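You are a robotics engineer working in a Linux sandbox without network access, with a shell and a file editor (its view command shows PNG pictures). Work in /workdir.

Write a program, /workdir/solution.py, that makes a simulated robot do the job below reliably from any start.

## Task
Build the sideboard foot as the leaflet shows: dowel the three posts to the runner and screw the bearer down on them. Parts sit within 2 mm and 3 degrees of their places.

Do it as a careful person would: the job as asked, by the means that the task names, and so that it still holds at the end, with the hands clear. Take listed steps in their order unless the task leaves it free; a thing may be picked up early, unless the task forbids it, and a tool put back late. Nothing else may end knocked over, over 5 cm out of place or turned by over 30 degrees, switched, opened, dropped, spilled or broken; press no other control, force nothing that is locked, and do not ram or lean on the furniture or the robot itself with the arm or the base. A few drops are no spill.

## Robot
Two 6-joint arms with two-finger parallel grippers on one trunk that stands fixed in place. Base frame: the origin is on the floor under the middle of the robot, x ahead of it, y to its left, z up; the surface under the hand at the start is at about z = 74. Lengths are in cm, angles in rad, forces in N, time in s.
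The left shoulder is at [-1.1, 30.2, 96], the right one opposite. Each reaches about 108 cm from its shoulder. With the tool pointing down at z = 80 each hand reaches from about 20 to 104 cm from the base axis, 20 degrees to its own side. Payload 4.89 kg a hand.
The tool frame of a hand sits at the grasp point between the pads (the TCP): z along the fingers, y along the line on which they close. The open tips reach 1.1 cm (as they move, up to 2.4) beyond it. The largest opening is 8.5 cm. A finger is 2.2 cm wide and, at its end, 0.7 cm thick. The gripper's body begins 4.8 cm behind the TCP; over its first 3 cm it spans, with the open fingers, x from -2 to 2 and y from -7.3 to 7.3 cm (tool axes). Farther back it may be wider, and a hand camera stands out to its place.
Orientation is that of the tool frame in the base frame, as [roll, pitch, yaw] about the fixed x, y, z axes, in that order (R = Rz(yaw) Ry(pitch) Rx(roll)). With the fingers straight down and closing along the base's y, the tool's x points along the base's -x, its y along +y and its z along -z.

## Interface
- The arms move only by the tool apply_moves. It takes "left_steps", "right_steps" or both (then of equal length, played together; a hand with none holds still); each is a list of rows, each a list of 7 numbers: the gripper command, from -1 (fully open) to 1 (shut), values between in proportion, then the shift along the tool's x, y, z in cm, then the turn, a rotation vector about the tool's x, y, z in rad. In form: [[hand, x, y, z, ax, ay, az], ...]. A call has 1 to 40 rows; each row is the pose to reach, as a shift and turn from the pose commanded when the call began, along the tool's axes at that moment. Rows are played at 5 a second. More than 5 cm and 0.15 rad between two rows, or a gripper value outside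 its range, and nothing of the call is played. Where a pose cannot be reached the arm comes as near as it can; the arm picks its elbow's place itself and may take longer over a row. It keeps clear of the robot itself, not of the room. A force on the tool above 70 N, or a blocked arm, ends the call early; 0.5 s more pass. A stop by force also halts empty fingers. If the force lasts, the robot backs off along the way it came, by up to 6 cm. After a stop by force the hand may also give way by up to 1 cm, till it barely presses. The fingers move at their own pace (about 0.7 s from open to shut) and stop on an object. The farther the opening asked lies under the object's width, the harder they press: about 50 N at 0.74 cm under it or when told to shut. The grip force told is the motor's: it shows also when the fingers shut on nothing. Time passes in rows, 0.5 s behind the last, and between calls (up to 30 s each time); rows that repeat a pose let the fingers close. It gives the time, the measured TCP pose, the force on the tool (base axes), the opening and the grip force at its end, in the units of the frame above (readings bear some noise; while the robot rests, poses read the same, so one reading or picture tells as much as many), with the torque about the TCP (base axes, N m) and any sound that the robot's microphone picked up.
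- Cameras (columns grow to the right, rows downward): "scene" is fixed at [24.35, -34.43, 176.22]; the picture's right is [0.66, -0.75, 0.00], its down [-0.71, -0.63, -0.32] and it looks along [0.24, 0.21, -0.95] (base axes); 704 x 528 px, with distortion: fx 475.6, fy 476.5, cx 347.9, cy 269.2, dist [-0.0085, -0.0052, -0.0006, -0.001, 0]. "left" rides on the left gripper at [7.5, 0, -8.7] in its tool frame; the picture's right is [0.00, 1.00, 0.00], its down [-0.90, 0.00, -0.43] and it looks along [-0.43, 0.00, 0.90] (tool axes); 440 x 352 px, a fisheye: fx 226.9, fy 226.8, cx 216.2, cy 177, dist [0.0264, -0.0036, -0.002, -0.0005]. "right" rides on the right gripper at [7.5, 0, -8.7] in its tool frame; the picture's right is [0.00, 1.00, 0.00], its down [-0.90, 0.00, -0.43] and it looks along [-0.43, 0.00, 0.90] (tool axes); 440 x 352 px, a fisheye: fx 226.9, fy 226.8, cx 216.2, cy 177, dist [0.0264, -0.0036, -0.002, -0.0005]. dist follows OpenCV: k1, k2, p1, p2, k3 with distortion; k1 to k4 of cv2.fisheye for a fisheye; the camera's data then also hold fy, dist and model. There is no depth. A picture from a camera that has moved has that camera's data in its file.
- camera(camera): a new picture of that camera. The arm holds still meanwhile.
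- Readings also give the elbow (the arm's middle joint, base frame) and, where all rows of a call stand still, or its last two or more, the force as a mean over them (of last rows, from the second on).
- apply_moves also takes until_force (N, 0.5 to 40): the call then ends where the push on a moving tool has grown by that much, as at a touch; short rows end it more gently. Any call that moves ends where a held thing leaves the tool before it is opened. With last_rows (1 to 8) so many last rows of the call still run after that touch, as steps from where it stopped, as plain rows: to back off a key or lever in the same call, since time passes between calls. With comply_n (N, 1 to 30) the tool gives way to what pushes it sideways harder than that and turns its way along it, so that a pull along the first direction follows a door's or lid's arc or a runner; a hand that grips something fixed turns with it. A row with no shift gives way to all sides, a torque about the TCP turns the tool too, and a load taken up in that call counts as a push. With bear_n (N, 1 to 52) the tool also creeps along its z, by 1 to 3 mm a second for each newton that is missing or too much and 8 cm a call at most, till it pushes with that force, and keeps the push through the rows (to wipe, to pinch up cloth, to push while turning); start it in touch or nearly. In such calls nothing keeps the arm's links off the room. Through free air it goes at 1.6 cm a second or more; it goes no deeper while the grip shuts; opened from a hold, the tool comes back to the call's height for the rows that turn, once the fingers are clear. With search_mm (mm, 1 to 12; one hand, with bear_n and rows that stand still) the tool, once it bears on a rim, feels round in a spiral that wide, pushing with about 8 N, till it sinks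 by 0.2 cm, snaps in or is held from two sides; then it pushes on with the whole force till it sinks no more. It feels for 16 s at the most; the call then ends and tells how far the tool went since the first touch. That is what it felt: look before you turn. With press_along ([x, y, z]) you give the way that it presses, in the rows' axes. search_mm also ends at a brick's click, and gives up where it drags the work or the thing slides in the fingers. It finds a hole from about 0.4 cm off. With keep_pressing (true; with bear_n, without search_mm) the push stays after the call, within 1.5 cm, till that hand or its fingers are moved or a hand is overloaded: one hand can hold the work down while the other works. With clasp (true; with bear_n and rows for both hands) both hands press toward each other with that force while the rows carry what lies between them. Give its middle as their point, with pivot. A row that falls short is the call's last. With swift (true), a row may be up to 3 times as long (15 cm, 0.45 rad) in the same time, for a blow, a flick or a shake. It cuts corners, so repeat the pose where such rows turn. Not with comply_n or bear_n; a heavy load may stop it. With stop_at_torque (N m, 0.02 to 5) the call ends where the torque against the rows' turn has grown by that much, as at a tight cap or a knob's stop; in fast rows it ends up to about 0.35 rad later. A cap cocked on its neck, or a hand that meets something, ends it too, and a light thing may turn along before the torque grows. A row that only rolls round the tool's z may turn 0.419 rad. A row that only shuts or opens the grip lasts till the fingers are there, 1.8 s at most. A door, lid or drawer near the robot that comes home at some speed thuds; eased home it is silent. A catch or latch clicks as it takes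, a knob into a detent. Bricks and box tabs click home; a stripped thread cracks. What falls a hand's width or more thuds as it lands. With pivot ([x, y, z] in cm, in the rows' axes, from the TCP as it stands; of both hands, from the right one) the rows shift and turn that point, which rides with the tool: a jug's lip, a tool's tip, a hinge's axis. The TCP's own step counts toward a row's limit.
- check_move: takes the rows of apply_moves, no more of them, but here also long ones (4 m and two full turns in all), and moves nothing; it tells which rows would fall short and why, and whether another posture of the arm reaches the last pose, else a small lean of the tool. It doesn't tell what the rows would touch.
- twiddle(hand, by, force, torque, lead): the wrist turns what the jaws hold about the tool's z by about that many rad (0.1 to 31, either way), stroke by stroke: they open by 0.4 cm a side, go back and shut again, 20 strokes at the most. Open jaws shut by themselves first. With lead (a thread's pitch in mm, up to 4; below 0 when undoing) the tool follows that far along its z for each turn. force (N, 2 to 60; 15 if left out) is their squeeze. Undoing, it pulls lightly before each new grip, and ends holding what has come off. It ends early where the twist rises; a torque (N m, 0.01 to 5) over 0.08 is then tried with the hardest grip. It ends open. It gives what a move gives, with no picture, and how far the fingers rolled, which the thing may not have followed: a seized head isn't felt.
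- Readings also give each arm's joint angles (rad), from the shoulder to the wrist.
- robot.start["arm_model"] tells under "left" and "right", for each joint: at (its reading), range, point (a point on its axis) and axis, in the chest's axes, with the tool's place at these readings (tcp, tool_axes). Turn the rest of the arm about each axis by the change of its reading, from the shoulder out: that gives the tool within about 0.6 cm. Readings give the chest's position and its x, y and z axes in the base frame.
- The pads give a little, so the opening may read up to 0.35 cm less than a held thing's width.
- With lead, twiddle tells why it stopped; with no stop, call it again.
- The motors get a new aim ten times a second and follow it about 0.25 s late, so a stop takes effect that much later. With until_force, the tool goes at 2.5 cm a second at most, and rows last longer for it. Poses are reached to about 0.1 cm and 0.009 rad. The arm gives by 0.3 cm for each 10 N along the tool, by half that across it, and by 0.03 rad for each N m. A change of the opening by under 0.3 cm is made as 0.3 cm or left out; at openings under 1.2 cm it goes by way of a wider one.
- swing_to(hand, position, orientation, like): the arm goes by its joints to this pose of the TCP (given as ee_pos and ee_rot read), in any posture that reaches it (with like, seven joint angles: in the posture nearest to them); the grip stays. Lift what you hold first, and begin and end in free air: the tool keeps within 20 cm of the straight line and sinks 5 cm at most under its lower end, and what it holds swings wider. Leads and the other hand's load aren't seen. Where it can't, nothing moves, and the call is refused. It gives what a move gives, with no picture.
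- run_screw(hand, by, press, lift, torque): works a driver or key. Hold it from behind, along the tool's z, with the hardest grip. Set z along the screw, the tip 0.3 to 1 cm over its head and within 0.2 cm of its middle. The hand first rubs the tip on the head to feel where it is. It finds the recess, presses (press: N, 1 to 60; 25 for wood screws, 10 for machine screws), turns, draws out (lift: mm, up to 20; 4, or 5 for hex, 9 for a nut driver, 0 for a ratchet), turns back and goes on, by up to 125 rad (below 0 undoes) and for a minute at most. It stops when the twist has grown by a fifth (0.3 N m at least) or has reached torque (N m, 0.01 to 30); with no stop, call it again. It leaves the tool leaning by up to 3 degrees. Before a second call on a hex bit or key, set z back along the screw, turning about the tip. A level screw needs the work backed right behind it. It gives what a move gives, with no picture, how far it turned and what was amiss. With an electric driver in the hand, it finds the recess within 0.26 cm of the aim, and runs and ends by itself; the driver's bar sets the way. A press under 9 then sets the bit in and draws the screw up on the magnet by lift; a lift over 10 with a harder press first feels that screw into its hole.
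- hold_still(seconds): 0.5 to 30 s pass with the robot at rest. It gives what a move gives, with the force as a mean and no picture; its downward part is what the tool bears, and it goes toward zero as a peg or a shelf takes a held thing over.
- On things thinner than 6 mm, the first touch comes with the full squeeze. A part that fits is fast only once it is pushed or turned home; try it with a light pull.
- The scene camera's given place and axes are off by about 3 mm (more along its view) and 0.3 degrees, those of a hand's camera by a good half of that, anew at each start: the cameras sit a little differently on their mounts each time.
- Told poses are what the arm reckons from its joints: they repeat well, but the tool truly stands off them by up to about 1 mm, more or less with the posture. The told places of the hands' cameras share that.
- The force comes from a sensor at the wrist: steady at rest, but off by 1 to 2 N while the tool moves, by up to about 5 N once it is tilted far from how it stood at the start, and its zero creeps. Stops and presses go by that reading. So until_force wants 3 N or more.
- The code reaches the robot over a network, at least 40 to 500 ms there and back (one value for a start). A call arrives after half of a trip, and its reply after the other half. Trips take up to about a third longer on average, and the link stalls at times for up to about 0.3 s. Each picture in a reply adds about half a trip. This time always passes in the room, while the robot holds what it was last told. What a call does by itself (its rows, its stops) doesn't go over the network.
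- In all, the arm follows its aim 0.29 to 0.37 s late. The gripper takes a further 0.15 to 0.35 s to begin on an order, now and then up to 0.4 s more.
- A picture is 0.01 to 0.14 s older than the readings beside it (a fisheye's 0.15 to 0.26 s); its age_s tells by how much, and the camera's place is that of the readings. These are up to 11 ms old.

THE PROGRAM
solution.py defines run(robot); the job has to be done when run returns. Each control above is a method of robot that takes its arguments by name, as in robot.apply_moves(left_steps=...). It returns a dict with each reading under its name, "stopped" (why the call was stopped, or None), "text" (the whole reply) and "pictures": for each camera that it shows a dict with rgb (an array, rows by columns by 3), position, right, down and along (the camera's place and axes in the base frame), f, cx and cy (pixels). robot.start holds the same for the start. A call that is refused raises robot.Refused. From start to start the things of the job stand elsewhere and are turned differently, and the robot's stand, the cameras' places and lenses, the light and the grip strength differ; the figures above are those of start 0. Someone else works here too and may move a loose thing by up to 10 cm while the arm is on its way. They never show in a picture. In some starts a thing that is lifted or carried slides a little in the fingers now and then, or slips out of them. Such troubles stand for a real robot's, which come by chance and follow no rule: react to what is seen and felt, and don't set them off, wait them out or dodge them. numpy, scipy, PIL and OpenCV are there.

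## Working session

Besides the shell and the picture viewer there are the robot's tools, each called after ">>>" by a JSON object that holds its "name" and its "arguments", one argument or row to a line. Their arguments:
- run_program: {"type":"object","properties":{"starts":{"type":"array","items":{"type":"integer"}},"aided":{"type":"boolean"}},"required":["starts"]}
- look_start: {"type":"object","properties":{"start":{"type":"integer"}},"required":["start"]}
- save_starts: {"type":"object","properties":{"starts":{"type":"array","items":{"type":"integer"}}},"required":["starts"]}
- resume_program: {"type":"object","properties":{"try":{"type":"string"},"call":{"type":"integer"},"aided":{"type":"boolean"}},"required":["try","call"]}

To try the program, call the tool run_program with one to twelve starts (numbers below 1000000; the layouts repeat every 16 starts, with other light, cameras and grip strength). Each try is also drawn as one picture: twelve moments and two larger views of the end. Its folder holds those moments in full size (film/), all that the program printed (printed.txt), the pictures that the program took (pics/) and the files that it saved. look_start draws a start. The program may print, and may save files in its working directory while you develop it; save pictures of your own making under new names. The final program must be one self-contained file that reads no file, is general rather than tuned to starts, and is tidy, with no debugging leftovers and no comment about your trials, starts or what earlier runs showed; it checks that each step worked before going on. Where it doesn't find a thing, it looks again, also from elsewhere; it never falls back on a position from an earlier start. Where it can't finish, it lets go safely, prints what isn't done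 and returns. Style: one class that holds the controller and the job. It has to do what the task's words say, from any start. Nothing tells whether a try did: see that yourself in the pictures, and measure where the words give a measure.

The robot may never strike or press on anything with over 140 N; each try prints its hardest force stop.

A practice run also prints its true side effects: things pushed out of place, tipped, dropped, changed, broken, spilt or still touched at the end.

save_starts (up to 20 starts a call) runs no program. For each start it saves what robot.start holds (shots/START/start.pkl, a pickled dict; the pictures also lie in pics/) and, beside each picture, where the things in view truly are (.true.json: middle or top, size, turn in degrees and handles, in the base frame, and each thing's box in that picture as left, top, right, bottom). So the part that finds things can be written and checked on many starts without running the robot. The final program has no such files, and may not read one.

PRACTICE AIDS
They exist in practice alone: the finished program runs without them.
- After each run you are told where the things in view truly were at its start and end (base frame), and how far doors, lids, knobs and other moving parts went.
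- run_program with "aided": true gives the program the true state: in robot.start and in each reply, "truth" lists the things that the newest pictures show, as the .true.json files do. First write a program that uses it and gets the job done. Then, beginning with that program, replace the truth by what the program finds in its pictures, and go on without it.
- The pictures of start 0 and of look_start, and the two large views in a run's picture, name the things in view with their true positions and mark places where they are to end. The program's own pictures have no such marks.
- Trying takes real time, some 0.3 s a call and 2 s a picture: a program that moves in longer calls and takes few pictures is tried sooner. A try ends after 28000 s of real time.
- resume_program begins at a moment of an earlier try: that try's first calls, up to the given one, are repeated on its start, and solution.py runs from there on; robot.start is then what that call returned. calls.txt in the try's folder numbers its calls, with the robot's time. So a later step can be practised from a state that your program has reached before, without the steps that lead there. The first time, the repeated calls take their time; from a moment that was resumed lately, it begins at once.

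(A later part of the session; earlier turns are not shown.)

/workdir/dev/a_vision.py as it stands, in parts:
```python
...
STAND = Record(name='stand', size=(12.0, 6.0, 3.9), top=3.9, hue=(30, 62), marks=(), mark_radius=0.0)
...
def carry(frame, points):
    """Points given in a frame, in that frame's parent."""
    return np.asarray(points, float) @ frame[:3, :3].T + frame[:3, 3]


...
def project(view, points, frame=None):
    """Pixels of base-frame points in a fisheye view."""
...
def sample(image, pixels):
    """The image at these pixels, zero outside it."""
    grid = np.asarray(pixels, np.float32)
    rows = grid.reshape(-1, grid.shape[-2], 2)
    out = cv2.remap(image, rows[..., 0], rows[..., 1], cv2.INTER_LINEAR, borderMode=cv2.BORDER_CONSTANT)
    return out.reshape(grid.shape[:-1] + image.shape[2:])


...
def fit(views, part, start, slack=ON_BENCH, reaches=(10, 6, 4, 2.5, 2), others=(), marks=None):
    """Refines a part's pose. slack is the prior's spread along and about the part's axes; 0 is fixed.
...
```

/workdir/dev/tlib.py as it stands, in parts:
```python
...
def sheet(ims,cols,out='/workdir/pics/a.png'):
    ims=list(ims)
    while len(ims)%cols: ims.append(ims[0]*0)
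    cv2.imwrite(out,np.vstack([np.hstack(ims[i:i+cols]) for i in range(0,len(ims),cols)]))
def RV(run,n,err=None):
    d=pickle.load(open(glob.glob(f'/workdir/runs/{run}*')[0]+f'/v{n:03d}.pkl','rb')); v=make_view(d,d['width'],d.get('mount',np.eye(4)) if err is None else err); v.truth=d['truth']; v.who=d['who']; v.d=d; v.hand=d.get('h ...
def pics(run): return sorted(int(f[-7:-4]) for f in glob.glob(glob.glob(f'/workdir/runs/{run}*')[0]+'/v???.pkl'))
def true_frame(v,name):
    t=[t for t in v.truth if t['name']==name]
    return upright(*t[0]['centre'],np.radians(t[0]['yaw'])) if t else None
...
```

>>> {"name": "run_program", "arguments": {
  "starts": [112,114,115,116,118,120],
  "aided": true
}}

```text
start 112: the program ran to its end; ended at 279 s after 130 calls; force stops 0; side effects: none; picture: runs/022_start112/film.png
truly, at the start (base frame, cm): foot runner middle [54.1, -9.4, 75.3], turned -82.0 degrees; wide post middle [39.3, 14.7, 77.0], turned -159.0 degrees; narrow post middle [60.5, 13.6, 77.0], turned 122.0 degrees; wide post middle [70.4, 13.9, 77.0], turned -167.0 degrees; foot bearer middle [40.1, -17.4, 74.9], turned -81.0 degrees; wooden dowel middle [45.6, -37.5, 77.8], turned -99.0 degrees; wooden dowel middle [45.2, -40.4, 77.8], turned -99.0 degrees; wood screw middle [44.7, -43.4, 76.6], turned -99.0 degrees; wooden dowel middle [44.1, -46.3, 77.8], turned -99.0 degrees; wood screw middle [48.6, -38.0, 76.6], turned -99.0 degrees; wooden dowel middle [48.1, -40.9, 77.8], turned -99.0 degrees; wooden dowel middle [47.6, -43.9, 77.8], turned -99.0 degrees; wood screw middle [47.2, -46.8, 76.6], turned -99.0 degrees; screw stand middle [46.4, -42.1, 75.9], turned -99.0 degrees; cross screwdriver middle [66.6, -34.5,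 84.1], turned -115.0 degrees; electric cross screwdriver middle [70.0, -26.8, 89.9], turned -115.0 degrees
truly, at the end (base frame, cm): foot runner middle [54.1, -9.6, 75.3], turned -81.0 degrees; wide post middle [52.2, 2.8, 79.6], turned -155.0 degrees; narrow post middle [69.3, -7.4, 75.8], turned -32.0 degrees; wide post middle [70.4, 13.9, 77.0], turned -167.0 degrees; foot bearer middle [40.1, -17.4, 74.9], turned -81.0 degrees; wood screw middle [44.7, -43.4, 76.6], turned -99.0 degrees; wooden dowel middle [44.1, -46.3, 77.8], turned -99.0 degrees; wood screw middle [48.6, -38.0, 76.6], turned -99.0 degrees; wooden dowel middle [54.1, -9.6, 76.5], turned -81.0 degrees; wooden dowel middle [47.6, -43.9, 77.8], turned -99.0 degrees; wood screw middle [47.2, -46.8, 76.6], turned -99.0 degrees; way bar (green end pushed in: it drives in; red: o middle [69.6, -26.6, 84.8], slid to 0.5 (shut -0.5, open 0.5); electric cross screwdriver middle [70.0, -26.8, 89.9], turned -115.0 degrees; electric cross screwdriver shaft middle [70.1, -26.9, 79.5], turned to -0.0 degrees (shut 0.0, open 360.0); tool block middle [68.3, -30.7, 77.5], turned -115.0 degrees; cross screwdriver middle [66.6, -34.5, 84.1], turned -115.0 degrees
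truly, parts that move: way bar (green end pushed in: it drives in; red: o slides from -5 (shut) to 5 (open) mm: 5 at the start, 5 to 5 on the way, 5 at the end; electric cross screwdriver shaft turns from 0 (shut) to 360 (open) degrees: -0 at the start, -0 to -0 on the way, -0 at the end

start 114: the program ran to its end; ended at 439 s after 277 calls; force stops 0; side effects: none; picture: runs/022_start114/film.png
truly, at the start (base frame, cm): foot runner middle [54.4, -9.3, 75.3], turned -78.0 degrees; wide post middle [42.5, 16.7, 77.0], turned 173.0 degrees; narrow post middle [36.2, 13.7, 77.0], turned 161.0 degrees; wide post middle [57.2, 14.2, 77.0], turned 144.0 degrees; foot bearer middle [41.0, -8.0, 74.9], turned -79.0 degrees; wooden dowel middle [40.4, -34.2, 77.8], turned -126.0 degrees; wooden dowel middle [38.7, -36.7, 77.8], turned -126.0 degrees; wood screw middle [36.9, -39.1, 76.6], turned -126.0 degrees; wooden dowel middle [35.1, -41.5, 77.8], turned -126.0 degrees; wood screw middle [42.9, -36.0, 76.6], turned -126.0 degrees; wooden dowel middle [41.1, -38.4, 77.8], turned -126.0 degrees; wooden dowel middle [39.3, -40.9, 77.8], turned -126.0 degrees; wood screw middle [37.6, -43.3, 76.6], turned -126.0 degrees; cross screwdriver middle [57.4, -43.4, 84.1], turned -124.0 degrees; electric cross screwdriver middle [62.0, -36.4, 89.9], turned -124.0 degrees; way bar (green end pushed in: it drives in; red: o middle [61.6, -36.2, 84.8], slid to 0.5 (shut -0.5, open 0.5)
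truly, at the end (base frame, cm): foot runner middle [54.5, -9.3, 75.3], turned -78.0 degrees; wide post middle [57.0, -21.6, 79.6], turned -111.0 degrees; narrow post middle [54.5, -9.3, 79.6], turned -142.0 degrees; wide post middle [52.0, 2.9, 79.6], turned -176.0 degrees; foot bearer middle [54.4, -9.4, 83.5], turned -79.0 degrees; wood screw middle [36.9, -39.1, 76.6], turned -126.0 degrees; wood screw middle [42.9, -36.0, 76.6], turned -126.0 degrees; wood screw middle [37.6, -43.3, 76.6], turned -126.0 degrees; cross screwdriver middle [57.4, -43.4, 84.1], turned -124.0 degrees; electric cross screwdriver middle [62.0, -36.4, 89.9], turned -124.0 degrees; screw stand middle [39.0, -38.8, 75.9], turned -126.0 degrees; way bar (green end pushed in: it drives in; red: o middle [61.6, -36.2, 84.8], slid to 0.5 (shut -0.5, open 0.5); tool block middle [59.7, -40.0, 77.5], turned -124.0 degrees; electric cross screwdriver shaft middle [62.1, -36.5, 79.5], turned to -0.0 degrees (shut 0.0, open 360.0); foot leaflet middle [79.9, 2.8, 87.3], turned -75.0 degrees
truly, parts that move: way bar (green end pushed in: it drives in; red: o slides from -5 (shut) to 5 (open) mm: 5 at the start, 5 to 5 on the way, 5 at the end; electric cross screwdriver shaft turns from 0 (shut) to 360 (open) degrees: -0 at the start, -0 to -0 on the way, -0 at the end

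start 115: the program ran to its end; ended at 438 s after 280 calls; force stops 0; side effects: none; picture: runs/022_start115/film.png
truly, at the start (base frame, cm): foot runner middle [43.1, -3.6, 75.3], turned -92.0 degrees; wide post middle [33.5, 26.8, 77.0], turned 158.0 degrees; narrow post middle [53.0, 19.1, 77.0], turned 120.0 degrees; wide post middle [52.3, 28.2, 77.0], turned 158.0 degrees; foot bearer middle [31.3, -10.3, 74.9], turned -78.0 degrees; wooden dowel middle [32.3, -31.8, 77.8], turned -72.0 degrees; wooden dowel middle [33.2, -34.7, 77.8], turned -72.0 degrees; wood screw middle [34.2, -37.5, 76.6], turned -72.0 degrees; wooden dowel middle [35.1, -40.4, 77.8], turned -72.0 degrees; wood screw middle [35.1, -30.9, 76.6], turned -72.0 degrees; wooden dowel middle [36.0, -33.7, 77.8], turned -72.0 degrees; wooden dowel middle [37.0, -36.6, 77.8], turned -72.0 degrees; wood screw middle [38.0, -39.4, 76.6], turned -72.0 degrees; electric cross screwdriver middle [48.0, -36.9, 89.9], turned -83.0 degrees; cross screwdriver middle [49.2, -45.2, 84.1], turned -83.0 degrees; way bar (green end pushed in: it drives in; red: o middle [47.5, -36.9, 84.8], slid to 0.5 (shut -0.5, open 0.5)
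truly, at the end (base frame, cm): foot runner middle [43.0, -3.7, 75.3], turned -92.0 degrees; wide post middle [43.5, 8.8, 79.6], turned -179.0 degrees; narrow post middle [43.0, -3.7, 79.6], turned -93.0 degrees; wide post middle [42.5, -16.1, 79.6], turned -94.0 degrees; foot bearer middle [43.1, -3.6, 83.5], turned -93.0 degrees; wood screw middle [34.2, -37.5, 76.6], turned -72.0 degrees; wood screw middle [35.1, -30.9, 76.6], turned -72.0 degrees; wood screw middle [38.0, -39.4, 76.6], turned -72.0 degrees; electric cross screwdriver middle [48.0, -36.9, 89.9], turned -83.0 degrees; cross screwdriver middle [49.2, -45.2, 84.1], turned -83.0 degrees; way bar (green end pushed in: it drives in; red: o middle [47.5, -36.9, 84.8], slid to 0.5 (shut -0.5, open 0.5); electric cross screwdriver shaft middle [48.1, -36.9, 79.5], turned to -0.0 degrees (shut 0.0, open 360.0); tool block middle [48.7, -41.1, 77.5], turned -83.0 degrees; screw stand middle [35.1, -35.6, 75.9], turned -72.0 degrees; foot leaflet middle [73.1, 8.0, 87.3], turned -90.0 degrees
truly, parts that move: way bar (green end pushed in: it drives in; red: o slides from -5 (shut) to 5 (open) mm: 5 at the start, 5 to 5 on the way, 5 at the end; electric cross screwdriver shaft turns from 0 (shut) to 360 (open) degrees: -0 at the start, -0 to -0 on the way, -0 at the end

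start 116: the program ran to its end; ended at 551 s after 281 calls; force stops 2, the hardest at 70 N; side effects: none; picture: runs/022_start116/film.png
truly, at the start (base frame, cm): foot runner middle [46.2, -6.7, 75.3], turned -103.0 degrees; wide post middle [40.2, 26.0, 77.0], turned 147.0 degrees; narrow post middle [30.0, 14.4, 77.0], turned 133.0 degrees; wide post middle [62.8, 15.2, 77.0], turned 167.0 degrees; foot bearer middle [27.5, -17.3, 74.9], turned -92.0 degrees; wooden dowel middle [39.5, -32.5, 77.8], turned -62.0 degrees; wooden dowel middle [40.9, -35.2, 77.8], turned -62.0 degrees; wood screw middle [42.4, -37.8, 76.6], turned -62.0 degrees; wooden dowel middle [43.7, -40.5, 77.8], turned -62.0 degrees; wood screw middle [42.2, -31.1, 76.6], turned -62.0 degrees; wooden dowel middle [43.6, -33.8, 77.8], turned -62.0 degrees; wooden dowel middle [45.0, -36.4, 77.8], turned -62.0 degrees; wood screw middle [46.4, -39.1, 76.6], turned -62.0 degrees; cross screwdriver middle [61.1, -33.7, 84.1], turned -101.0 degrees; electric cross screwdriver middle [62.5, -25.4, 89.9], turned -101.0 degrees; way bar (green end pushed in: it drives in; red: o middle [62.1, -25.4, 84.8], slid to 0.5 (shut -0.5, open 0.5)
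truly, at the end (base frame, cm): foot runner middle [46.2, -6.9, 75.3], turned -103.0 degrees; wide post middle [43.4, -19.1, 79.6], turned -148.0 degrees; narrow post middle [46.2, -6.9, 79.6], turned -161.0 degrees; wide post middle [49.0, 5.3, 79.6], turned 172.0 degrees; foot bearer middle [46.1, -6.9, 83.5], turned -102.0 degrees; electric cross screwdriver middle [62.5, -25.4, 89.9], turned -101.0 degrees; screw stand middle [42.9, -35.8, 75.9], turned -62.0 degrees; cross screwdriver middle [61.1, -33.7, 84.1], turned -101.0 degrees; way bar (green end pushed in: it drives in; red: o middle [62.1, -25.4, 84.8], slid to 0.5 (shut -0.5, open 0.5); electric cross screwdriver shaft middle [62.6, -25.5, 79.5], turned to -0.0 degrees (shut 0.0, open 360.0); tool block middle [61.9, -29.7, 77.5], turned -101.0 degrees; foot leaflet middle [81.5, -13.1, 87.3], turned -87.0 degrees
truly, parts that move: way bar (green end pushed in: it drives in; red: o slides from -5 (shut) to 5 (open) mm: 5 at the start, 5 to 5 on the way, 5 at the end; electric cross screwdriver shaft turns from 0 (shut) to 360 (open) degrees: -0 at the start, -0 to -0 on the way, -0 at the end

start 118: the program ran to its end; ended at 454 s after 270 calls; force stops 2, the hardest at 70 N; side effects: none; picture: runs/022_start118/film.png
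truly, at the start (base frame, cm): foot runner middle [49.5, -1.4, 75.3], turned -87.0 degrees; wide post middle [30.9, 25.4, 77.0], turned -166.0 degrees; narrow post middle [41.7, 15.8, 77.0], turned 145.0 degrees; wide post middle [56.5, 22.8, 77.0], turned -152.0 degrees; foot bearer middle [29.8, -4.4, 74.9], turned -84.0 degrees; wooden dowel middle [36.8, -28.1, 77.8], turned -121.0 degrees; wooden dowel middle [35.2, -30.7, 77.8], turned -121.0 degrees; wood screw middle [33.7, -33.3, 76.6], turned -121.0 degrees; wooden dowel middle [32.1, -35.8, 77.8], turned -121.0 degrees; wood screw middle [39.4, -29.7, 76.6], turned -121.0 degrees; wooden dowel middle [37.8, -32.2, 77.8], turned -121.0 degrees; wooden dowel middle [36.2, -34.8, 77.8], turned -121.0 degrees; wood screw middle [34.7, -37.4, 76.6], turned -121.0 degrees; cross screwdriver middle [61.9, -35.3, 84.1], turned -81.0 degrees; foot leaflet middle [76.5, 5.6, 87.3], turned -89.0 degrees; electric cross screwdriver middle [60.5, -27.1, 89.9], turned -81.0 degrees
truly, at the end (base frame, cm): foot runner middle [49.3, -1.2, 75.3], turned -87.0 degrees; wide post middle [50.0, -13.7, 79.6], turned -132.0 degrees; narrow post middle [49.3, -1.2, 79.6], turned -60.0 degrees; wide post middle [48.5, 11.3, 79.6], turned 142.0 degrees; foot bearer middle [49.2, -1.1, 83.5], turned -86.0 degrees; wood screw middle [33.7, -33.3, 76.6], turned -121.0 degrees; wood screw middle [39.4, -29.7, 76.6], turned -121.0 degrees; wood screw middle [34.7, -37.4, 76.6], turned -121.0 degrees; cross screwdriver middle [61.9, -35.3, 84.1], turned -81.0 degrees; electric cross screwdriver middle [60.5, -27.1, 89.9], turned -81.0 degrees; screw stand middle [35.7, -32.8, 75.9], turned -121.0 degrees; way bar (green end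 pushed in: it drives in; red: o middle [60.1, -27.1, 84.8], slid to 0.5 (shut -0.5, open 0.5); foot leaflet middle [76.5, 5.6, 87.3], turned -89.0 degrees; electric cross screwdriver shaft middle [60.6, -27.1, 79.5], turned to -0.0 degrees (shut 0.0, open 360.0); tool block middle [61.3, -31.3, 77.5], turned -81.0 degrees
truly, parts that move: way bar (green end pushed in: it drives in; red: o slides from -5 (shut) to 5 (open) mm: 5 at the start, 5 to 5 on the way, 5 at the end; electric cross screwdriver shaft turns from 0 (shut) to 360 (open) degrees: -0 at the start, -0 to -0 on the way, -0 at the end

start 120: the program ran to its end; ended at 343 s after 209 calls; force stops 0; side effects: foot post is still touched; foot drivers power is still touched; picture: runs/022_start120/film.png
truly, at the start (base frame, cm): foot runner middle [47.9, -4.4, 75.3], turned -89.0 degrees; wide post middle [32.7, 19.2, 77.0], turned -172.0 degrees; narrow post middle [47.1, 21.4, 77.0], turned 156.0 degrees; wide post middle [39.6, 17.6, 77.0], turned 169.0 degrees; foot bearer middle [31.6, -5.7, 74.9], turned -86.0 degrees; wooden dowel middle [37.3, -31.3, 77.8], turned -82.0 degrees; wooden dowel middle [37.7, -34.3, 77.8], turned -82.0 degrees; wood screw middle [38.1, -37.3, 76.6], turned -82.0 degrees; wooden dowel middle [38.5, -40.2, 77.8], turned -82.0 degrees; wood screw middle [40.3, -30.9, 76.6], turned -82.0 degrees; wooden dowel middle [40.7, -33.9, 77.8], turned -82.0 degrees; wooden dowel middle [41.1, -36.8, 77.8], turned -82.0 degrees; wood screw middle [41.5, -39.8, 76.6], turned -82.0 degrees; cross screwdriver middle [59.9, -28.0, 84.1], turned -76.0 degrees; electric cross screwdriver middle [57.7, -19.9, 89.9], turned -76.0 degrees; screw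 stand middle [39.4, -35.5, 75.9], turned -82.0 degrees
truly, at the end (base frame, cm): foot runner middle [52.3, -4.1, 76.6], turned -91.0 degrees; wide post middle [53.5, -16.8, 83.9], turned -169.0 degrees; narrow post middle [56.6, -4.1, 76.1], turned -1.0 degrees; wide post middle [56.8, 8.4, 76.1], turned -1.0 degrees; foot bearer middle [31.6, -5.7, 74.9], turned -86.0 degrees; wood screw middle [38.1, -37.3, 76.6], turned -82.0 degrees; wood screw middle [40.3, -30.9, 76.6], turned -82.0 degrees; wood screw middle [41.5, -39.8, 76.6], turned -82.0 degrees; way bar (green end pushed in: it drives in; red: o middle [59.0, -20.0, 84.9], slid to 0.5 (shut -0.5, open 0.5); electric cross screwdriver middle [59.5, -20.0, 89.9], turned -85.0 degrees; cross screwdriver middle [60.6, -28.1, 84.1], turned -81.0 degrees; tool block middle [60.0, -24.0, 77.5], turned -82.0 degrees; screw stand middle [39.4, -35.5, 75.9], turned -82.0 degrees; foot leaflet middle [78.6, 1.4, 87.3], turned -84.0 degrees
truly, parts that move: way bar (green end pushed in: it drives in; red: o slides from -5 (shut) to 5 (open) mm: 5 at the start, 5 to 5 on the way, 5 at the end; electric cross screwdriver shaft turns from 0 (shut) to 360 (open) degrees: -0 at the start, -0.6 to -0 on the way, -0.6 at the end
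```

```bash
cd /workdir; for d in runs/022_*; do echo "== $d"; grep "Stopped\|CRASH\|MOVED\|built\|find_again.*pic\|limit\|Error" $d/log.txt | cut -c1-220; done
```

```text
== runs/022_start112
Stopped: the narrow post has slipped out of the left hand. Not done: set the middle post; set a dowel for the right post; set a dowel for the right post; set the right post; lay the bearer on the posts; take the driver; 
== runs/022_start114
Stopped: the runner cannot be made out. Not done: lay the bearer on the posts; take the driver; drive the right screw; drive the left screw; drive the middle screw; put the driver back; check the foot.
== runs/022_start115
Stopped: the runner cannot be made out. Not done: lay the bearer on the posts; take the driver; drive the right screw; drive the left screw; drive the middle screw; put the driver back; check the foot.
== runs/022_start116
#194 t392 r press<set_dowel [ 43.46 -20.68  80.4 ] F [ 2.1 -2.8  5.2] w 0.0 g 32 stopped in row 3 (right hand): the force on the tool passed its limit at 70 N (the readings are from after the stop); the commanded pose is
#195 t395 r press<set_dowel [ 43.61 -20.49  80.42] F [2.3 2.5 2.1] w 0.0 g 31 stopped in row 5 (right hand): the force on the tool passed its limit at 70 N (the readings are from after the stop); the commanded pose is no
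Stopped: the runner cannot be made out. Not done: lay the bearer on the posts; take the driver; drive the right screw; drive the left screw; drive the middle screw; put the driver back; check the foot.
== runs/022_start118
#79 t134 r press<set_dowel [49.17  9.91 80.44] F [-2.  -1.1  5. ] w 0.0 g 42 stopped in row 1 (right hand): the force on the tool passed its limit at 70 N (the readings are from after the stop); the commanded pose is now
#182 t321 r press<set_dowel [ 50.14 -15.1   80.43] F [-0.4 -0.4  1.5] w 0.0 g 42 stopped in row 2 (right hand): the force on the tool passed its limit at 70 N (the readings are from after the stop); the commanded pose is
Stopped: the runner cannot be made out. Not done: lay the bearer on the posts; take the driver; drive the right screw; drive the left screw; drive the middle screw; put the driver back; check the foot.
== runs/022_start120
Stopped: the left hand does not get to [ 54. -17.  87.]. Not done: set the right post; lay the bearer on the posts; take the driver; drive the right screw; drive the left screw; drive the middle screw; put the driver bac
MOVED tool block [58.9, -24.1, 77.5] -76.0 -> [60.0, -24.0, 77.5] -82.0
```

```bash
cd /workdir && tail -n 16 runs/022_start112/log.txt | cut -c1-330; echo; grep -A8 "^#74 " runs/022_start118/log.txt | cut -c1-130; grep -A9 "^#190 " runs/022_start116/log.txt | cut -c1-130; echo; grep -h "INHAND" runs/022_*/log.txt | grep -v find_again | sed 's/pic . [^ ]* INHAND//' | cut -c1-90 | awk '{printf "%s%s", $0, (NR%2?"   ||   ":"\n")}'
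```

```text
#118 t258 r travel<park<set_post [ 37.8  -43.87 106.04] F [ 0.3 -0.3 -0.7] w 0.0 g 30 
#119 t262 l travel<watch<take_post<set_post [60.45 13.62 85.48] F [ 0.3  0.3 -0.4] w 6.01 g 0 
#120 pic l watch<take_post<set_post 
   fit narrow post q1.00 n103 m1 d [-0.03  0.    0.  ] [ 0.   0.  -0.1] err [-0.04 -0.02  0.  ] fit_thing<watch<take_post<set_
#121 t264 l travel<close_on<take_post<set_post [60.56 13.67 81.98] F [ 0.4 -0.2  0.2] w 6.01 g 0 
#122 t267 l lower<close_on<take_post<set_post [60.54 13.69 78.47] F [-0.1  0.3 -0.1] w 6.01 g 0 
#123 t268 l settle<close_on<take_post<set_post [60.49 13.57 78.45] F [0.1 0.3 0.1] w 6.01 g 0 
#124 t271 l jaws<close_on<take_post<set_post [60.49 13.58 78.44] F [ 0.5  0.4 -0.1] w 4.0 g 41 
#125 t273 l take_post<set_post [60.48 13.58 81.44] F [ 0.2  0.1 -1.3] w 4.0 g 40 
#126 pic l measure_load<insert_post<set_post<finish INHAND narrow post [ 0.08 -0.02  1.44] tilt 90 model [ 0.  -0.   1.5]
   fit narrow post q1.00 n55 m1 d [ 0.02  0.02 -0.05] [ 0.4 -0.  -0. ] err [ 0.1  -0.04 -0.11] measure_load<insert_post<set_p
#127 t276 l travel<watch<insert_post<set_post [59.17 -8.72 86.92] F [-0.2  0.2 -0.3] w 0.0 g 32 stopped in row 9 (left hand): the held thing left the tool; the commanded pose is now the measured one
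Stopped: the narrow post has slipped out of the left hand. Not done: set the middle post; set a dowel for the right post; set a dowel for the right post; set the right post; lay the bearer on the posts; take the driver; drive the right screw; drive the left screw; drive the middle screw; put the driver back; check the foot.
#128 pic l finish INHAND narrow post [-10.15  -0.36  11.17] tilt 180 model [-0.02 -0.02  1.55]
#129 pic r finish 
#130 pic s finish 

#74 t126 r jaws<press<set_dowel [48.88  9.66 82.51] F [ 0.  -0.1 -0.1] w 0.0 g 42 
#75 t128 r lower<press<set_dowel [48.89  9.68 81.23] F [-0.1  0.4  0.5] w 0.0 g 42 TOUCH
#76 t130 r press<set_dowel [49.02  9.75 80.67] F [-0.8 -3.1 26.1] w 0.0 g 45 
#77 t132 r press<set_dowel [49.12  9.92 80.41] F [ 1.8  4.  25.6] w 0.0 g 44 
#78 t134 r press<set_dowel [49.2   9.95 80.4 ] F [ 0.  -1.7 51. ] w 0.0 g 43 
#79 t134 r press<set_dowel [49.17  9.91 80.44] F [-2.  -1.1  5. ] w 0.0 g 42 stopped in row 1 (right hand): the force on the tool 
STATE 3 call 79
STEP 3 set the left post
#80 t139 r travel<park<set_post [ 37.87 -44.02 105.74] F [-0.3  0.4 -0.3] w 0.0 g 42 
#190 t384 r insert_dowel<set_dowel<finish [ 43.18 -20.56  82.51] F [ 0.2  0.  -0.7] w 2.43 g 0 
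#191 t386 r jaws<press<set_dowel [ 43.18 -20.56  82.52] F [ 0.1 -0.2 -0.6] w 0.0 g 31 
#192 t388 r lower<press<set_dowel [ 43.18 -20.55  81.15] F [0.3 0.6 0.8] w 0.0 g 31 TOUCH
#193 t390 r press<set_dowel [ 43.26 -20.61  80.52] F [-2.8 -2.6 28.9] w 0.0 g 32 
#194 t392 r press<set_dowel [ 43.46 -20.68  80.4 ] F [ 2.1 -2.8  5.2] w 0.0 g 32 stopped in row 3 (right hand): the force on the t
#195 t395 r press<set_dowel [ 43.61 -20.49  80.42] F [2.3 2.5 2.1] w 0.0 g 31 stopped in row 5 (right hand): the force on the tool
#196 t397 r press<set_dowel [ 43.69 -20.48  80.37] F [-6.2 -2.1 46.9] w 0.0 g 32 
#197 t398 r press<set_dowel [ 43.59 -20.54  83.99] F [0.9 0.3 0.2] w 0.0 g 31 
STATE 8 call 197
STEP 8 set the right post

#45  dowel [ 0.09 -0.02  2.79] tilt 1 model [0.02 0.   2.81]   ||   #64  dowel [0.01 0.01 2.76] tilt 2 model [-0.02  0.    2.79]
#83  wide post [-0.03  0.04  1.49] tilt 90 model [0.  0.  1.5]   ||   #85  wide post [0.05 0.01 1.43] tilt 90 model [-0.04 -0.01  1.58]
#86  wide post [0.05 0.01 1.43] tilt 90 model [-0.04 -0.01  1.58]   ||   #106  dowel [ 0.01 -0.05  2.85] tilt 1 model [-0.02  0.    2.83]
#126  narrow post [ 0.08 -0.02  1.44] tilt 90 model [ 0.  -0.   1.5]   ||   #128  narrow post [-10.15  -0.36  11.17] tilt 180 model [-0.02 -0.02  1.55]
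#45  dowel [-0.07 -0.06  2.82] tilt 1 model [-0.01  0.    2.8 ]   ||   #64  dowel [-0.09 -0.03  2.9 ] tilt 1 model [-0.04  0.    2.86]
#82  wide post [0.03 0.04 1.39] tilt 90 model [ 0.  -0.   1.5]   ||   #84  wide post [0.04 0.   1.39] tilt 90 model [-0.08 -0.01  1.46]
#85  wide post [0.04 0.   1.39] tilt 90 model [-0.08 -0.01  1.46]   ||   #109  dowel [ 0.01 -0.03  2.76] tilt 0 model [0.04 0.   2.77]
#129  narrow post [-0.04  0.01  1.44] tilt 90 model [-0.   0.   1.5]   ||   #131  narrow post [-0.1   0.03  1.51] tilt 90 model [-0.07 -0.01  1.51]
#132  narrow post [-0.1   0.03  1.51] tilt 90 model [-0.07 -0.01  1.51]   ||   #157  dowel [-0.04 -0.04  2.71] tilt 1 model [-0.03  0.    2.72]
#176  dowel [-0.01 -0.02  2.81] tilt 1 model [0.01 0.   2.8 ]   ||   #196  wide post [-0.06  0.06  1.44] tilt 90 model [-0.   0.   1.5]
#198  wide post [-0.04  0.03  1.42] tilt 90 model [-0.06 -0.01  1.55]   ||   #199  wide post [-0.04  0.03  1.42] tilt 90 model [-0.06 -0.01  1.55]
#225  bearer [ 0.11 -0.02  1.52] tilt 180 model [ 0.  -0.   1.5]   ||   #227  bearer [-0.01 -0.05  1.49] tilt 179 model [ 0.25 -0.03  1.18]
#229  bearer [ 0.05 -0.06  1.49] tilt 177 model [ 0.25 -0.03  1.18]   ||   #45  dowel [ 0.05 -0.1   2.71] tilt 0 model [-0.01  0.    2.81]
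#69  dowel [-0.04  0.01  2.75] tilt 1 model [-0.03  0.    2.75]   ||   #91  wide post [-0.07  0.01  1.6 ] tilt 90 model [-0.   0.   1.5]
#93  wide post [-0.06  0.04  1.56] tilt 90 model [-0.11  0.01  1.64]   ||   #94  wide post [-0.06  0.04  1.56] tilt 90 model [-0.11  0.01  1.64]
#116  dowel [-0.02 -0.    2.74] tilt 1 model [0.   0.   2.77]   ||   #135  narrow post [-0.04  0.04  1.56] tilt 90 model [-0.  -0.   1.5]
#137  narrow post [0.03 0.03 1.57] tilt 90 model [-0.08  0.01  1.65]   ||   #138  narrow post [0.03 0.03 1.57] tilt 90 model [-0.08  0.01  1.65]
#142  narrow post [-0.01  0.    1.54] tilt 91 model [-0.05  0.03  1.69]   ||   #144  narrow post [-0.02 -0.03  1.58] tilt 90 model [-0.1   0.04  1.66]
#145  narrow post [-0.02 -0.03  1.58] tilt 90 model [-0.1   0.04  1.66]   ||   #165  dowel [ 0.08 -0.06  2.75] tilt 1 model [0.03 0.   2.79]
#184  dowel [ 0.11 -0.05  2.7 ] tilt 0 model [0.05 0.   2.73]   ||   #202  wide post [0.03 0.03 1.45] tilt 90 model [ 0.  -0.   1.5]
#204  wide post [-0.04  0.    1.54] tilt 90 model [-0.07  0.01  1.56]   ||   #205  wide post [-0.04  0.    1.54] tilt 90 model [-0.07  0.01  1.56]
#229  bearer [ 0.03 -0.01  1.45] tilt 180 model [0.  0.  1.5]   ||   #231  bearer [0.11 0.02 1.53] tilt 180 model [0.04 0.05 1.48]
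#233  bearer [0.05 0.02 1.52] tilt 180 model [0.04 0.05 1.48]   ||   #46  dowel [-0.11 -0.04  2.84] tilt 1 model [-0.09  0.    2.82]
#67  dowel [ 0.04 -0.05  2.87] tilt 2 model [0.01 0.   2.89]   ||   #91  wide post [0.1  0.01 1.5 ] tilt 90 model [0.  0.  1.5]
#93  wide post [ 0.11 -0.01  1.46] tilt 90 model [ 0.01 -0.01  1.48]   ||   #94  wide post [ 0.11 -0.01  1.46] tilt 90 model [ 0.01 -0.01  1.48]
#117  dowel [0.06 0.03 2.79] tilt 0 model [0.   0.   2.81]   ||   #137  narrow post [-0.02 -0.    1.61] tilt 90 model [-0.   0.   1.5]
#139  narrow post [-0.    0.03  1.57] tilt 90 model [-0.07 -0.    1.63]   ||   #140  narrow post [-0.    0.03  1.57] tilt 90 model [-0.07 -0.    1.63]
#162  dowel [0.08 0.01 2.84] tilt 0 model [-0.04  0.    2.8 ]   ||   #182  dowel [ 0.07 -0.08  2.74] tilt 0 model [0.03 0.   2.88]
#205  wide post [ 0.14 -0.01  1.39] tilt 90 model [0.  0.  1.5]   ||   #207  wide post [0.12 0.03 2.1 ] tilt 92 model [-0.02 -0.01  1.49]
#208  wide post [0.12 0.03 2.1 ] tilt 92 model [-0.02 -0.01  1.49]   ||   #229  bearer [ 0.   -0.03  1.46] tilt 180 model [-0.   0.   1.5]
#231  bearer [ 0.08 -0.01  1.47] tilt 180 model [ 0.07 -0.08  1.29]   ||   #233  bearer [ 0.05 -0.02  1.5 ] tilt 179 model [ 0.07 -0.08  1.29]
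#45  dowel [-0.1  -0.02  2.84] tilt 2 model [-0.01  0.    2.86]   ||   #68  dowel [-0.02 -0.04  2.83] tilt 1 model [-0.04  0.    2.82]
#87  wide post [-0.01 -0.02  1.47] tilt 90 model [0.  0.  1.5]   ||   #89  wide post [-0.06  0.04  1.49] tilt 90 model [-0.13 -0.01  1.57]
#90  wide post [-0.06  0.04  1.49] tilt 90 model [-0.13 -0.01  1.57]   ||   #110  dowel [ 0.02 -0.04  2.77] tilt 0 model [0.02 0.   2.83]
#129  narrow post [0.05 0.   1.54] tilt 90 model [0.  0.  1.5]   ||   #131  narrow post [0.06 0.05 1.56] tilt 90 model [-0.05 -0.    1.6 ]
#132  narrow post [0.06 0.05 1.56] tilt 90 model [-0.05 -0.    1.6 ]   ||   #153  dowel [ 0.04 -0.04  2.81] tilt 1 model [0.04 0.   2.81]
#173  dowel [-0.01 -0.04  2.85] tilt 1 model [-0.06  0.    2.85]   ||   #192  wide post [ 0.06 -0.01  1.43] tilt 90 model [0.  0.  1.5]
#194  wide post [-0.01  0.04  1.88] tilt 91 model [-0.1  -0.01  1.43]   ||   #195  wide post [-0.01  0.04  1.88] tilt 91 model [-0.1  -0.01  1.43]
#218  bearer [-0.01  0.02  1.49] tilt 180 model [ 0.  -0.   1.5]   ||   #220  bearer [0.06 0.02 1.48] tilt 180 model [ 0.08 -0.05  1.32]
#222  bearer [-0.04  0.03  2.03] tilt 179 model [ 0.08 -0.05  1.32]   ||   #48  dowel [0.07 0.04 2.79] tilt 2 model [0.05 0.   2.85]
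#70  dowel [-0.06  0.02  2.78] tilt 1 model [-0.05  0.    2.77]   ||   #88  wide post [0.   0.   1.49] tilt 90 model [0.  0.  1.5]
#90  wide post [ 0.01 -0.03  1.58] tilt 90 model [-0.05 -0.02  1.54]   ||   #91  wide post [ 0.01 -0.03  1.58] tilt 90 model [-0.05 -0.02  1.54]
#111  dowel [-0.03 -0.01  2.85] tilt 0 model [-0.04  0.    2.91]   ||   #131  narrow post [ 0.   -0.01  1.52] tilt 90 model [ 0.  -0.   1.5]
#133  narrow post [-0.01 -0.03  1.52] tilt 90 model [-0.04 -0.01  1.48]   ||   #134  narrow post [-0.01 -0.03  1.52] tilt 90 model [-0.04 -0.01  1.48]
#155  dowel [0.07 0.01 2.78] tilt 1 model [-0.   0.   2.8]   ||   #177  dowel [0.04 0.02 2.71] tilt 1 model [0.03 0.   2.73]
#195  wide post [0.15 0.03 4.35] tilt 90 model [0.  0.  1.5]   ||   #197  wide post [ 0.15 -0.03  4.31] tilt 91 model [ 0.16 -0.    1.44]
#207  wide post [0.05 0.05 4.19] tilt 86 model [ 0.16 -0.    1.44]   ||   
```

View /workdir/runs/022_start112/film.png

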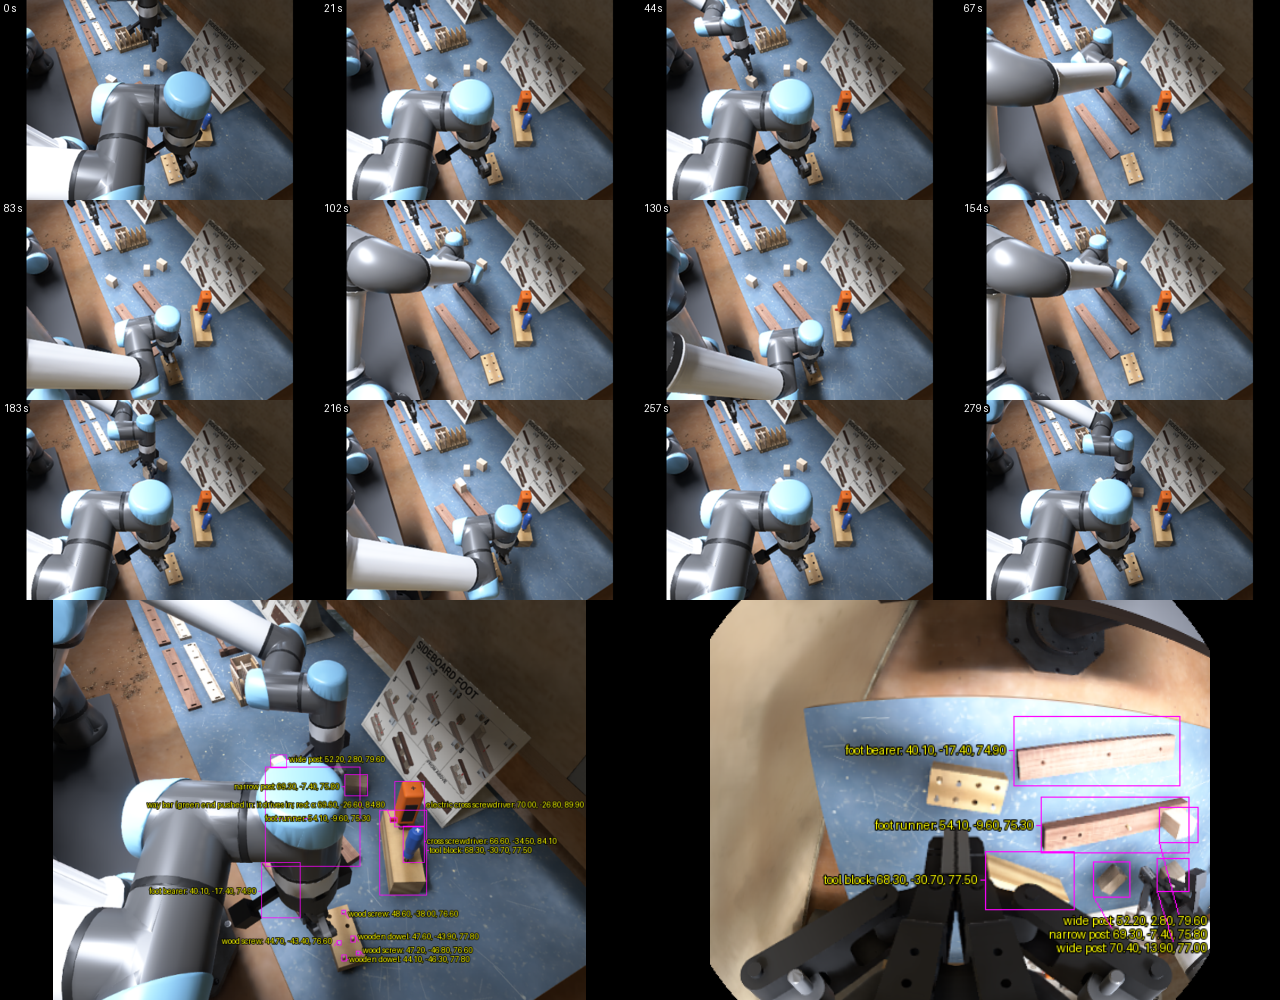

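```bash
cd /workdir && grep -h "lower<insert_post" runs/02[12]_*/log.txt | awk '{print $1,$7,$(NF-5),$(NF-3),$NF}' | tr '\n' '|'; echo; grep -h "lower<insert_dowel" runs/02[12]_*/log.txt | sed 's/.*\[\(.*\)\] F.*/\1/' | awk '{printf "%s ", $3}'; echo; grep -h -A14 "^#135 " runs/022_start115/log.txt | cut -c1-140; echo; grep -h "fit " runs/02[12]_*/log.txt | awk '{k=$2" "$NF; q=$3; if ($3=="post"||$3=="block") q=$4; print substr(k,1,40), q}' | sort | awk '{k=$1" "$2; a[k]=a[k]" "substr($3,2)} END{for(k in a) print k":"substr(a[k],1,110)}' | sort; grep -h "grey" runs/02[12]_*/log.txt | awk '{printf "%s%s", $NF, (NR%8?" ":"\n")}'; grep -h "cal " runs/02[12]_*/log.txt | tr '\n' ' '; grep -A7 "lower<lay" runs/022_start11[48]/log.txt | cut -c18-170
```

```text
#91 81.85] 1.9] 5.6 TOUCH|#135 81.62] 3.2 w 43|#203 -20. 3.4 w 44|#88 81.83] 2.3] 5.59 TOUCH|#88 81.76] 3.3 w 43|#135 81.63] 3.4 w 42|#203 -21.56 3.3 w 43|#97 81.9 2.1] 5.6 TOUCH|#140 82.47] 1.2] 4.0 TOUCH|#147 81.74] 2.7 w 49|#211 -16.13 21. w 48|#97 81.84] -0.2] 5.61 TOUCH|#142 81.75] 3.7 w 42|#210 -19.01 4.8 w 42|#92 81.87] 2.8 w 55|#134 81.72] 2.6 w 54|#199 -13.72 2.3] 5.61 TOUCH|#93 81.88] 1.9] 5.59 TOUCH|#136 81.7 2.9 w 49|
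80.08 79.8 80.06 80.06 79.6 80.07 79.87 80.12 80.08 79.97 80.11 80.01 79.94 80.05 79.93 79.99 79.98 79.72 80.05 80.11 80.11 80.05 79.58 80.19 79.89 80.06 80.06 79.94 80.11 79.87 80.12 80.02 79.4 
#135 pic l measure_load<insert_post<set_post<finish INHAND narrow post [-0.04  0.04  1.56] tilt 90 model [-0.  -0.   1.5]
   fit narrow post q0.98 n55 m1 d [-0.01  0.08 -0.15] [ 0.5 -0.   0. ] err [ 0.02 -0.04 -0.09] measure_load<insert_post<set_p
#136 t224 l travel<watch<insert_post<set_post [48.13 -3.83 87.07] F [-0.6  0.2  0.1] w 4.0 g 49 
#137 pic l watch<insert_post<set_post INHAND narrow post [0.03 0.03 1.57] tilt 90 model [-0.08  0.01  1.65]
   fit runner q1.00 n63 m2 d [-0.01 -0.09  0.  ] [ 0.   0.  -0.3] err [-0.08  0.    0.  ] fit_thing<watch<insert_post<se
#138 pic l measure_load<insert_post<set_post<finish INHAND narrow post [0.03 0.03 1.57] tilt 90 model [-0.08  0.01  1.65]
   fit narrow post q1.00 n55 m1 d [-0.01 -0.03 -0.04] [-0. -0.  0.] err [ 0.08 -0.01 -0.12] measure_load<insert_post<set_p
#139 t226 l insert_post<set_post<finish [43.05 -3.65 83.04] F [-0.3 -0.1  0.9] w 4.0 g 48 
#140 t229 l lower<insert_post<set_post [43.04 -3.63 82.47] F [ 0.6 -0.5  1.2] w 4.0 g 49 TOUCH
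#141 t230 l insert_post<set_post [43.   -3.61 85.54] F [-0.9  0.  -0.2] w 4.0 g 49 
#142 pic l measure_load<insert_post<set_post<finish INHAND narrow post [-0.01  0.    1.54] tilt 91 model [-0.05  0.03  1.69]
   fit narrow post q1.00 n55 m1 d [-0.01  0.05  0.03] [0.1 0.  0. ] err [ 0.09  0.03 -0.12] measure_load<insert_post<set_p
#143 t232 l travel<watch<insert_post<set_post [48.08 -3.77 87.08] F [-0.4 -0.2  0.5] w 4.0 g 49 
#144 pic l watch<insert_post<set_post INHAND narrow post [-0.02 -0.03  1.58] tilt 90 model [-0.1   0.04  1.66]
   fit runner q1.00 n65 m2 d [-0.04 -0.01  0.  ] [ 0.   0.  -0.1] err [-0.08  0.04  0.  ] fit_thing<watch<insert_post<se

bearer fit_thing<watch<take_bearer<se: 0.95 0.98 0.98 0.98 1.00 1.00 1.00 1.00 1.00 1.00
bearer measure_load<lay_bearer<set_be: 0.65 0.65 0.75 0.80 0.80 1.00 1.00 1.00 1.00
narrow fit_thing<watch<take_post<set_: 0.88 1.00 1.00 1.00 1.00 1.00 1.00
narrow measure_load<insert_post<set_p: 0.78 0.85 0.96 0.98 0.98 1.00 1.00 1.00 1.00 1.00 1.00 1.00 1.00 1.00 1.00
runner fit_thing<find_again<watch<ins: 0.21 0.39 0.56 0.62
runner fit_thing<find_again<watch<lay: 0.83 0.87 0.88 0.91
runner fit_thing<find_again<watch<set: 0.07 0.16 0.17 0.19 0.44 0.45 0.46 0.47 0.48 0.48 0.49 0.50 0.50 0.51 0.53 0.56 0.56 0.58 0.60 0.60 0.61 0.62
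runner fit_thing<watch<calibrate_came: 0.70 0.74 0.77 0.83 0.86 0.88 0.98 1.00 1.00 1.00 1.00 1.00 1.00 1.00
runner fit_thing<watch<insert_dowel<s: 0.88 0.92 0.93 0.93 0.95 0.95 0.98 0.98 0.99 0.99 0.99 0.99 0.99 0.99 0.99 0.99 0.99 1.00 1.00 1.00 1.00 1.00
runner fit_thing<watch<insert_post<se: 0.14 1.00 1.00 1.00 1.00 1.00 1.00 1.00 1.00 1.00 1.00 1.00 1.00 1.00 1.00 1.00 1.00 1.00 1.00 1.00
runner fit_thing<watch<lay_bearer<set: 0.25 0.25 0.25 0.25 1.00 1.00 1.00 1.00
runner fit_thing<watch<set_bearer: 0.00 0.00 0.00 0.00 0.00 0.00 0.00 0.00 0.00 0.00 0.00 0.00 0.00 0.00 0.00 0.00
stand fit_thing<sort_slots<find_part: 0.97 0.98 0.98 0.98 0.98 0.98 0.99
stand fit_thing<watch<sort_slots<fin: 0.97 0.97 0.97 0.98 0.98 0.98 0.99
stand fit_thing<watch<take_dowel<set: 0.72 0.73 0.75 0.75 0.75 0.75 0.75 0.77 0.78 0.79 0.80 0.83 0.88 0.92 0.97 0.98 0.98 0.99 0.99 0.99 0.99 0.99
wide fit_thing<watch<take_post<set_: 0.94 0.98 0.99 1.00 1.00 1.00 1.00 1.00 1.00 1.00 1.00 1.00 1.00
wide measure_load<insert_post<set_p: 0.23 0.74 0.84 0.88 0.90 0.90 0.91 0.94 0.96 0.97 0.97 0.97 0.97 0.99 0.99 1.00 1.00 1.00 1.00 1.00 1.00 1.00
-0.03 0.31 0.04 0.07 0.25 0.05 0.08 0.23
-0.05 0.23 0.01 0.07 0.16 0.05 0.02 0.27
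0.0 0.32 0.05 0.08 0.29 0.09 0.1 0.28
-0.11 0.23 -0.02 0.05 0.2 0.06 0.12 0.3
-0.06 0.28 0.02 0.01 0.28 0.05 0.12 0.25
-0.02 0.33 0.04 0.07 0.28 0.09 0.09 0.22
-0.04 0.34 0.01 0.02 0.28 0.03 0.07 0.28
   cal 26 0.093    cal 24 0.177    cal 24 0.101    cal 24 0.186    cal 24 0.085    cal 24 0.108    cal 24 0.102    cal 24 0.083    cal 24 0.091    cal 24 0.137    cal 24 0.107    cal 24 0.06    cal 26 0.093    cal 24 0.071 /log.txt:#232 t387 l lower<lay_bearer<set_bearer [54.36 -9.35 84.96] F [-1.2  2.   0.8] w 5.0 g 43 TOUCH
/log.txt-#233 t389 l jaws<let_go<lay_bearer<set_bearer [54.36 -9.36 84.97] F [-0.3  0.2 -0.2] w 7.52 g 0 
/log.txt-#234 t391 l lay_bearer<set_bearer [54.33 -9.38 89.97] F [ 0.2  0.4 -0.8] w 7.52 g 0 
/log.txt-#235 t395 l travel<watch<set_bearer [58.3  -8.68 94.05] F [-0.1  0.2 -0.4] w 7.52 g 0 
/log.txt-#236 pic l watch<set_bearer<finish 
/log.txt-   fit runner q0.00 n0 m0 d [-0.  0.  0.] [0. 0. 0.] err [-0.15 -0.06  0.  ] fit_thing<watch<set_bearer
/log.txt-#237 t397 l travel<find_again<watch<set_bearer [ 58.38 -20.53 101.82] F [-0.1  0.5 -0.6] w 7.52 g 0 
/log.txt-#238 pic l find_again<watch<set_bearer 

/log.txt:#225 t398 l lower<lay_bearer<set_bearer [49.17 -1.   85.52] F [-0.2 -1.8  0.3] w 5.0 g 54 TOUCH
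/log.txt-#226 t400 l jaws<let_go<lay_bearer<set_bearer [49.19 -1.05 85.52] F [0.1 0.3 0.3] w 7.52 g 0 
/log.txt-#227 t401 l lay_bearer<set_bearer [49.25 -0.99 90.51] F [ 0.  -0.5 -0.9] w 7.52 g 0 
/log.txt-#228 t405 l travel<watch<set_bearer [53.33 -0.94 93.96] F [-0.6 -0.7  0.7] w 7.52 g 0 
/log.txt-#229 pic l watch<set_bearer<finish 
/log.txt-   fit runner q0.00 n0 m0 d [0. 0. 0.] [0. 0. 0.] err [-0.03 -0.01  0.  ] fit_thing<watch<set_bearer
/log.txt-#230 t408 l travel<find_again<watch<set_bearer [ 53.39 -12.08 102.07] F [0.4 0.3 0.3] w 7.52 g 0 
/log.txt-#231 pic l find_again<watch<set_bearer 
```

```bash
cd /workdir && cat > dev/t12.py <<'EOF'
exec(open('/workdir/dev/tlib.py').read())
rows=[]
for run in ['022_start112','022_start116','022_start120']:
    vs=[v for v in (RV(run,n) for n in pics(run)[:20]) if 'sort_slots' in v.who]
    fr=fit(vs,STAND,true_frame(vs[0],'screw stand')).frame
    row=[]
    for v in vs:
        g=np.stack(np.meshgrid(np.arange(-6,6,.025),np.arange(-3.2,3.2,.025)),-1); p=np.dstack([g,np.full(g.shape[:2],2.8)])
        row.append(np.clip(sample(v.rgb,project(v,carry(fr,p))),0,255).astype(np.uint8)[...,::-1])
    rows+=row
sheet(rows,3)
EOF
python3 dev/t12.py
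```

```text
(no output)
```

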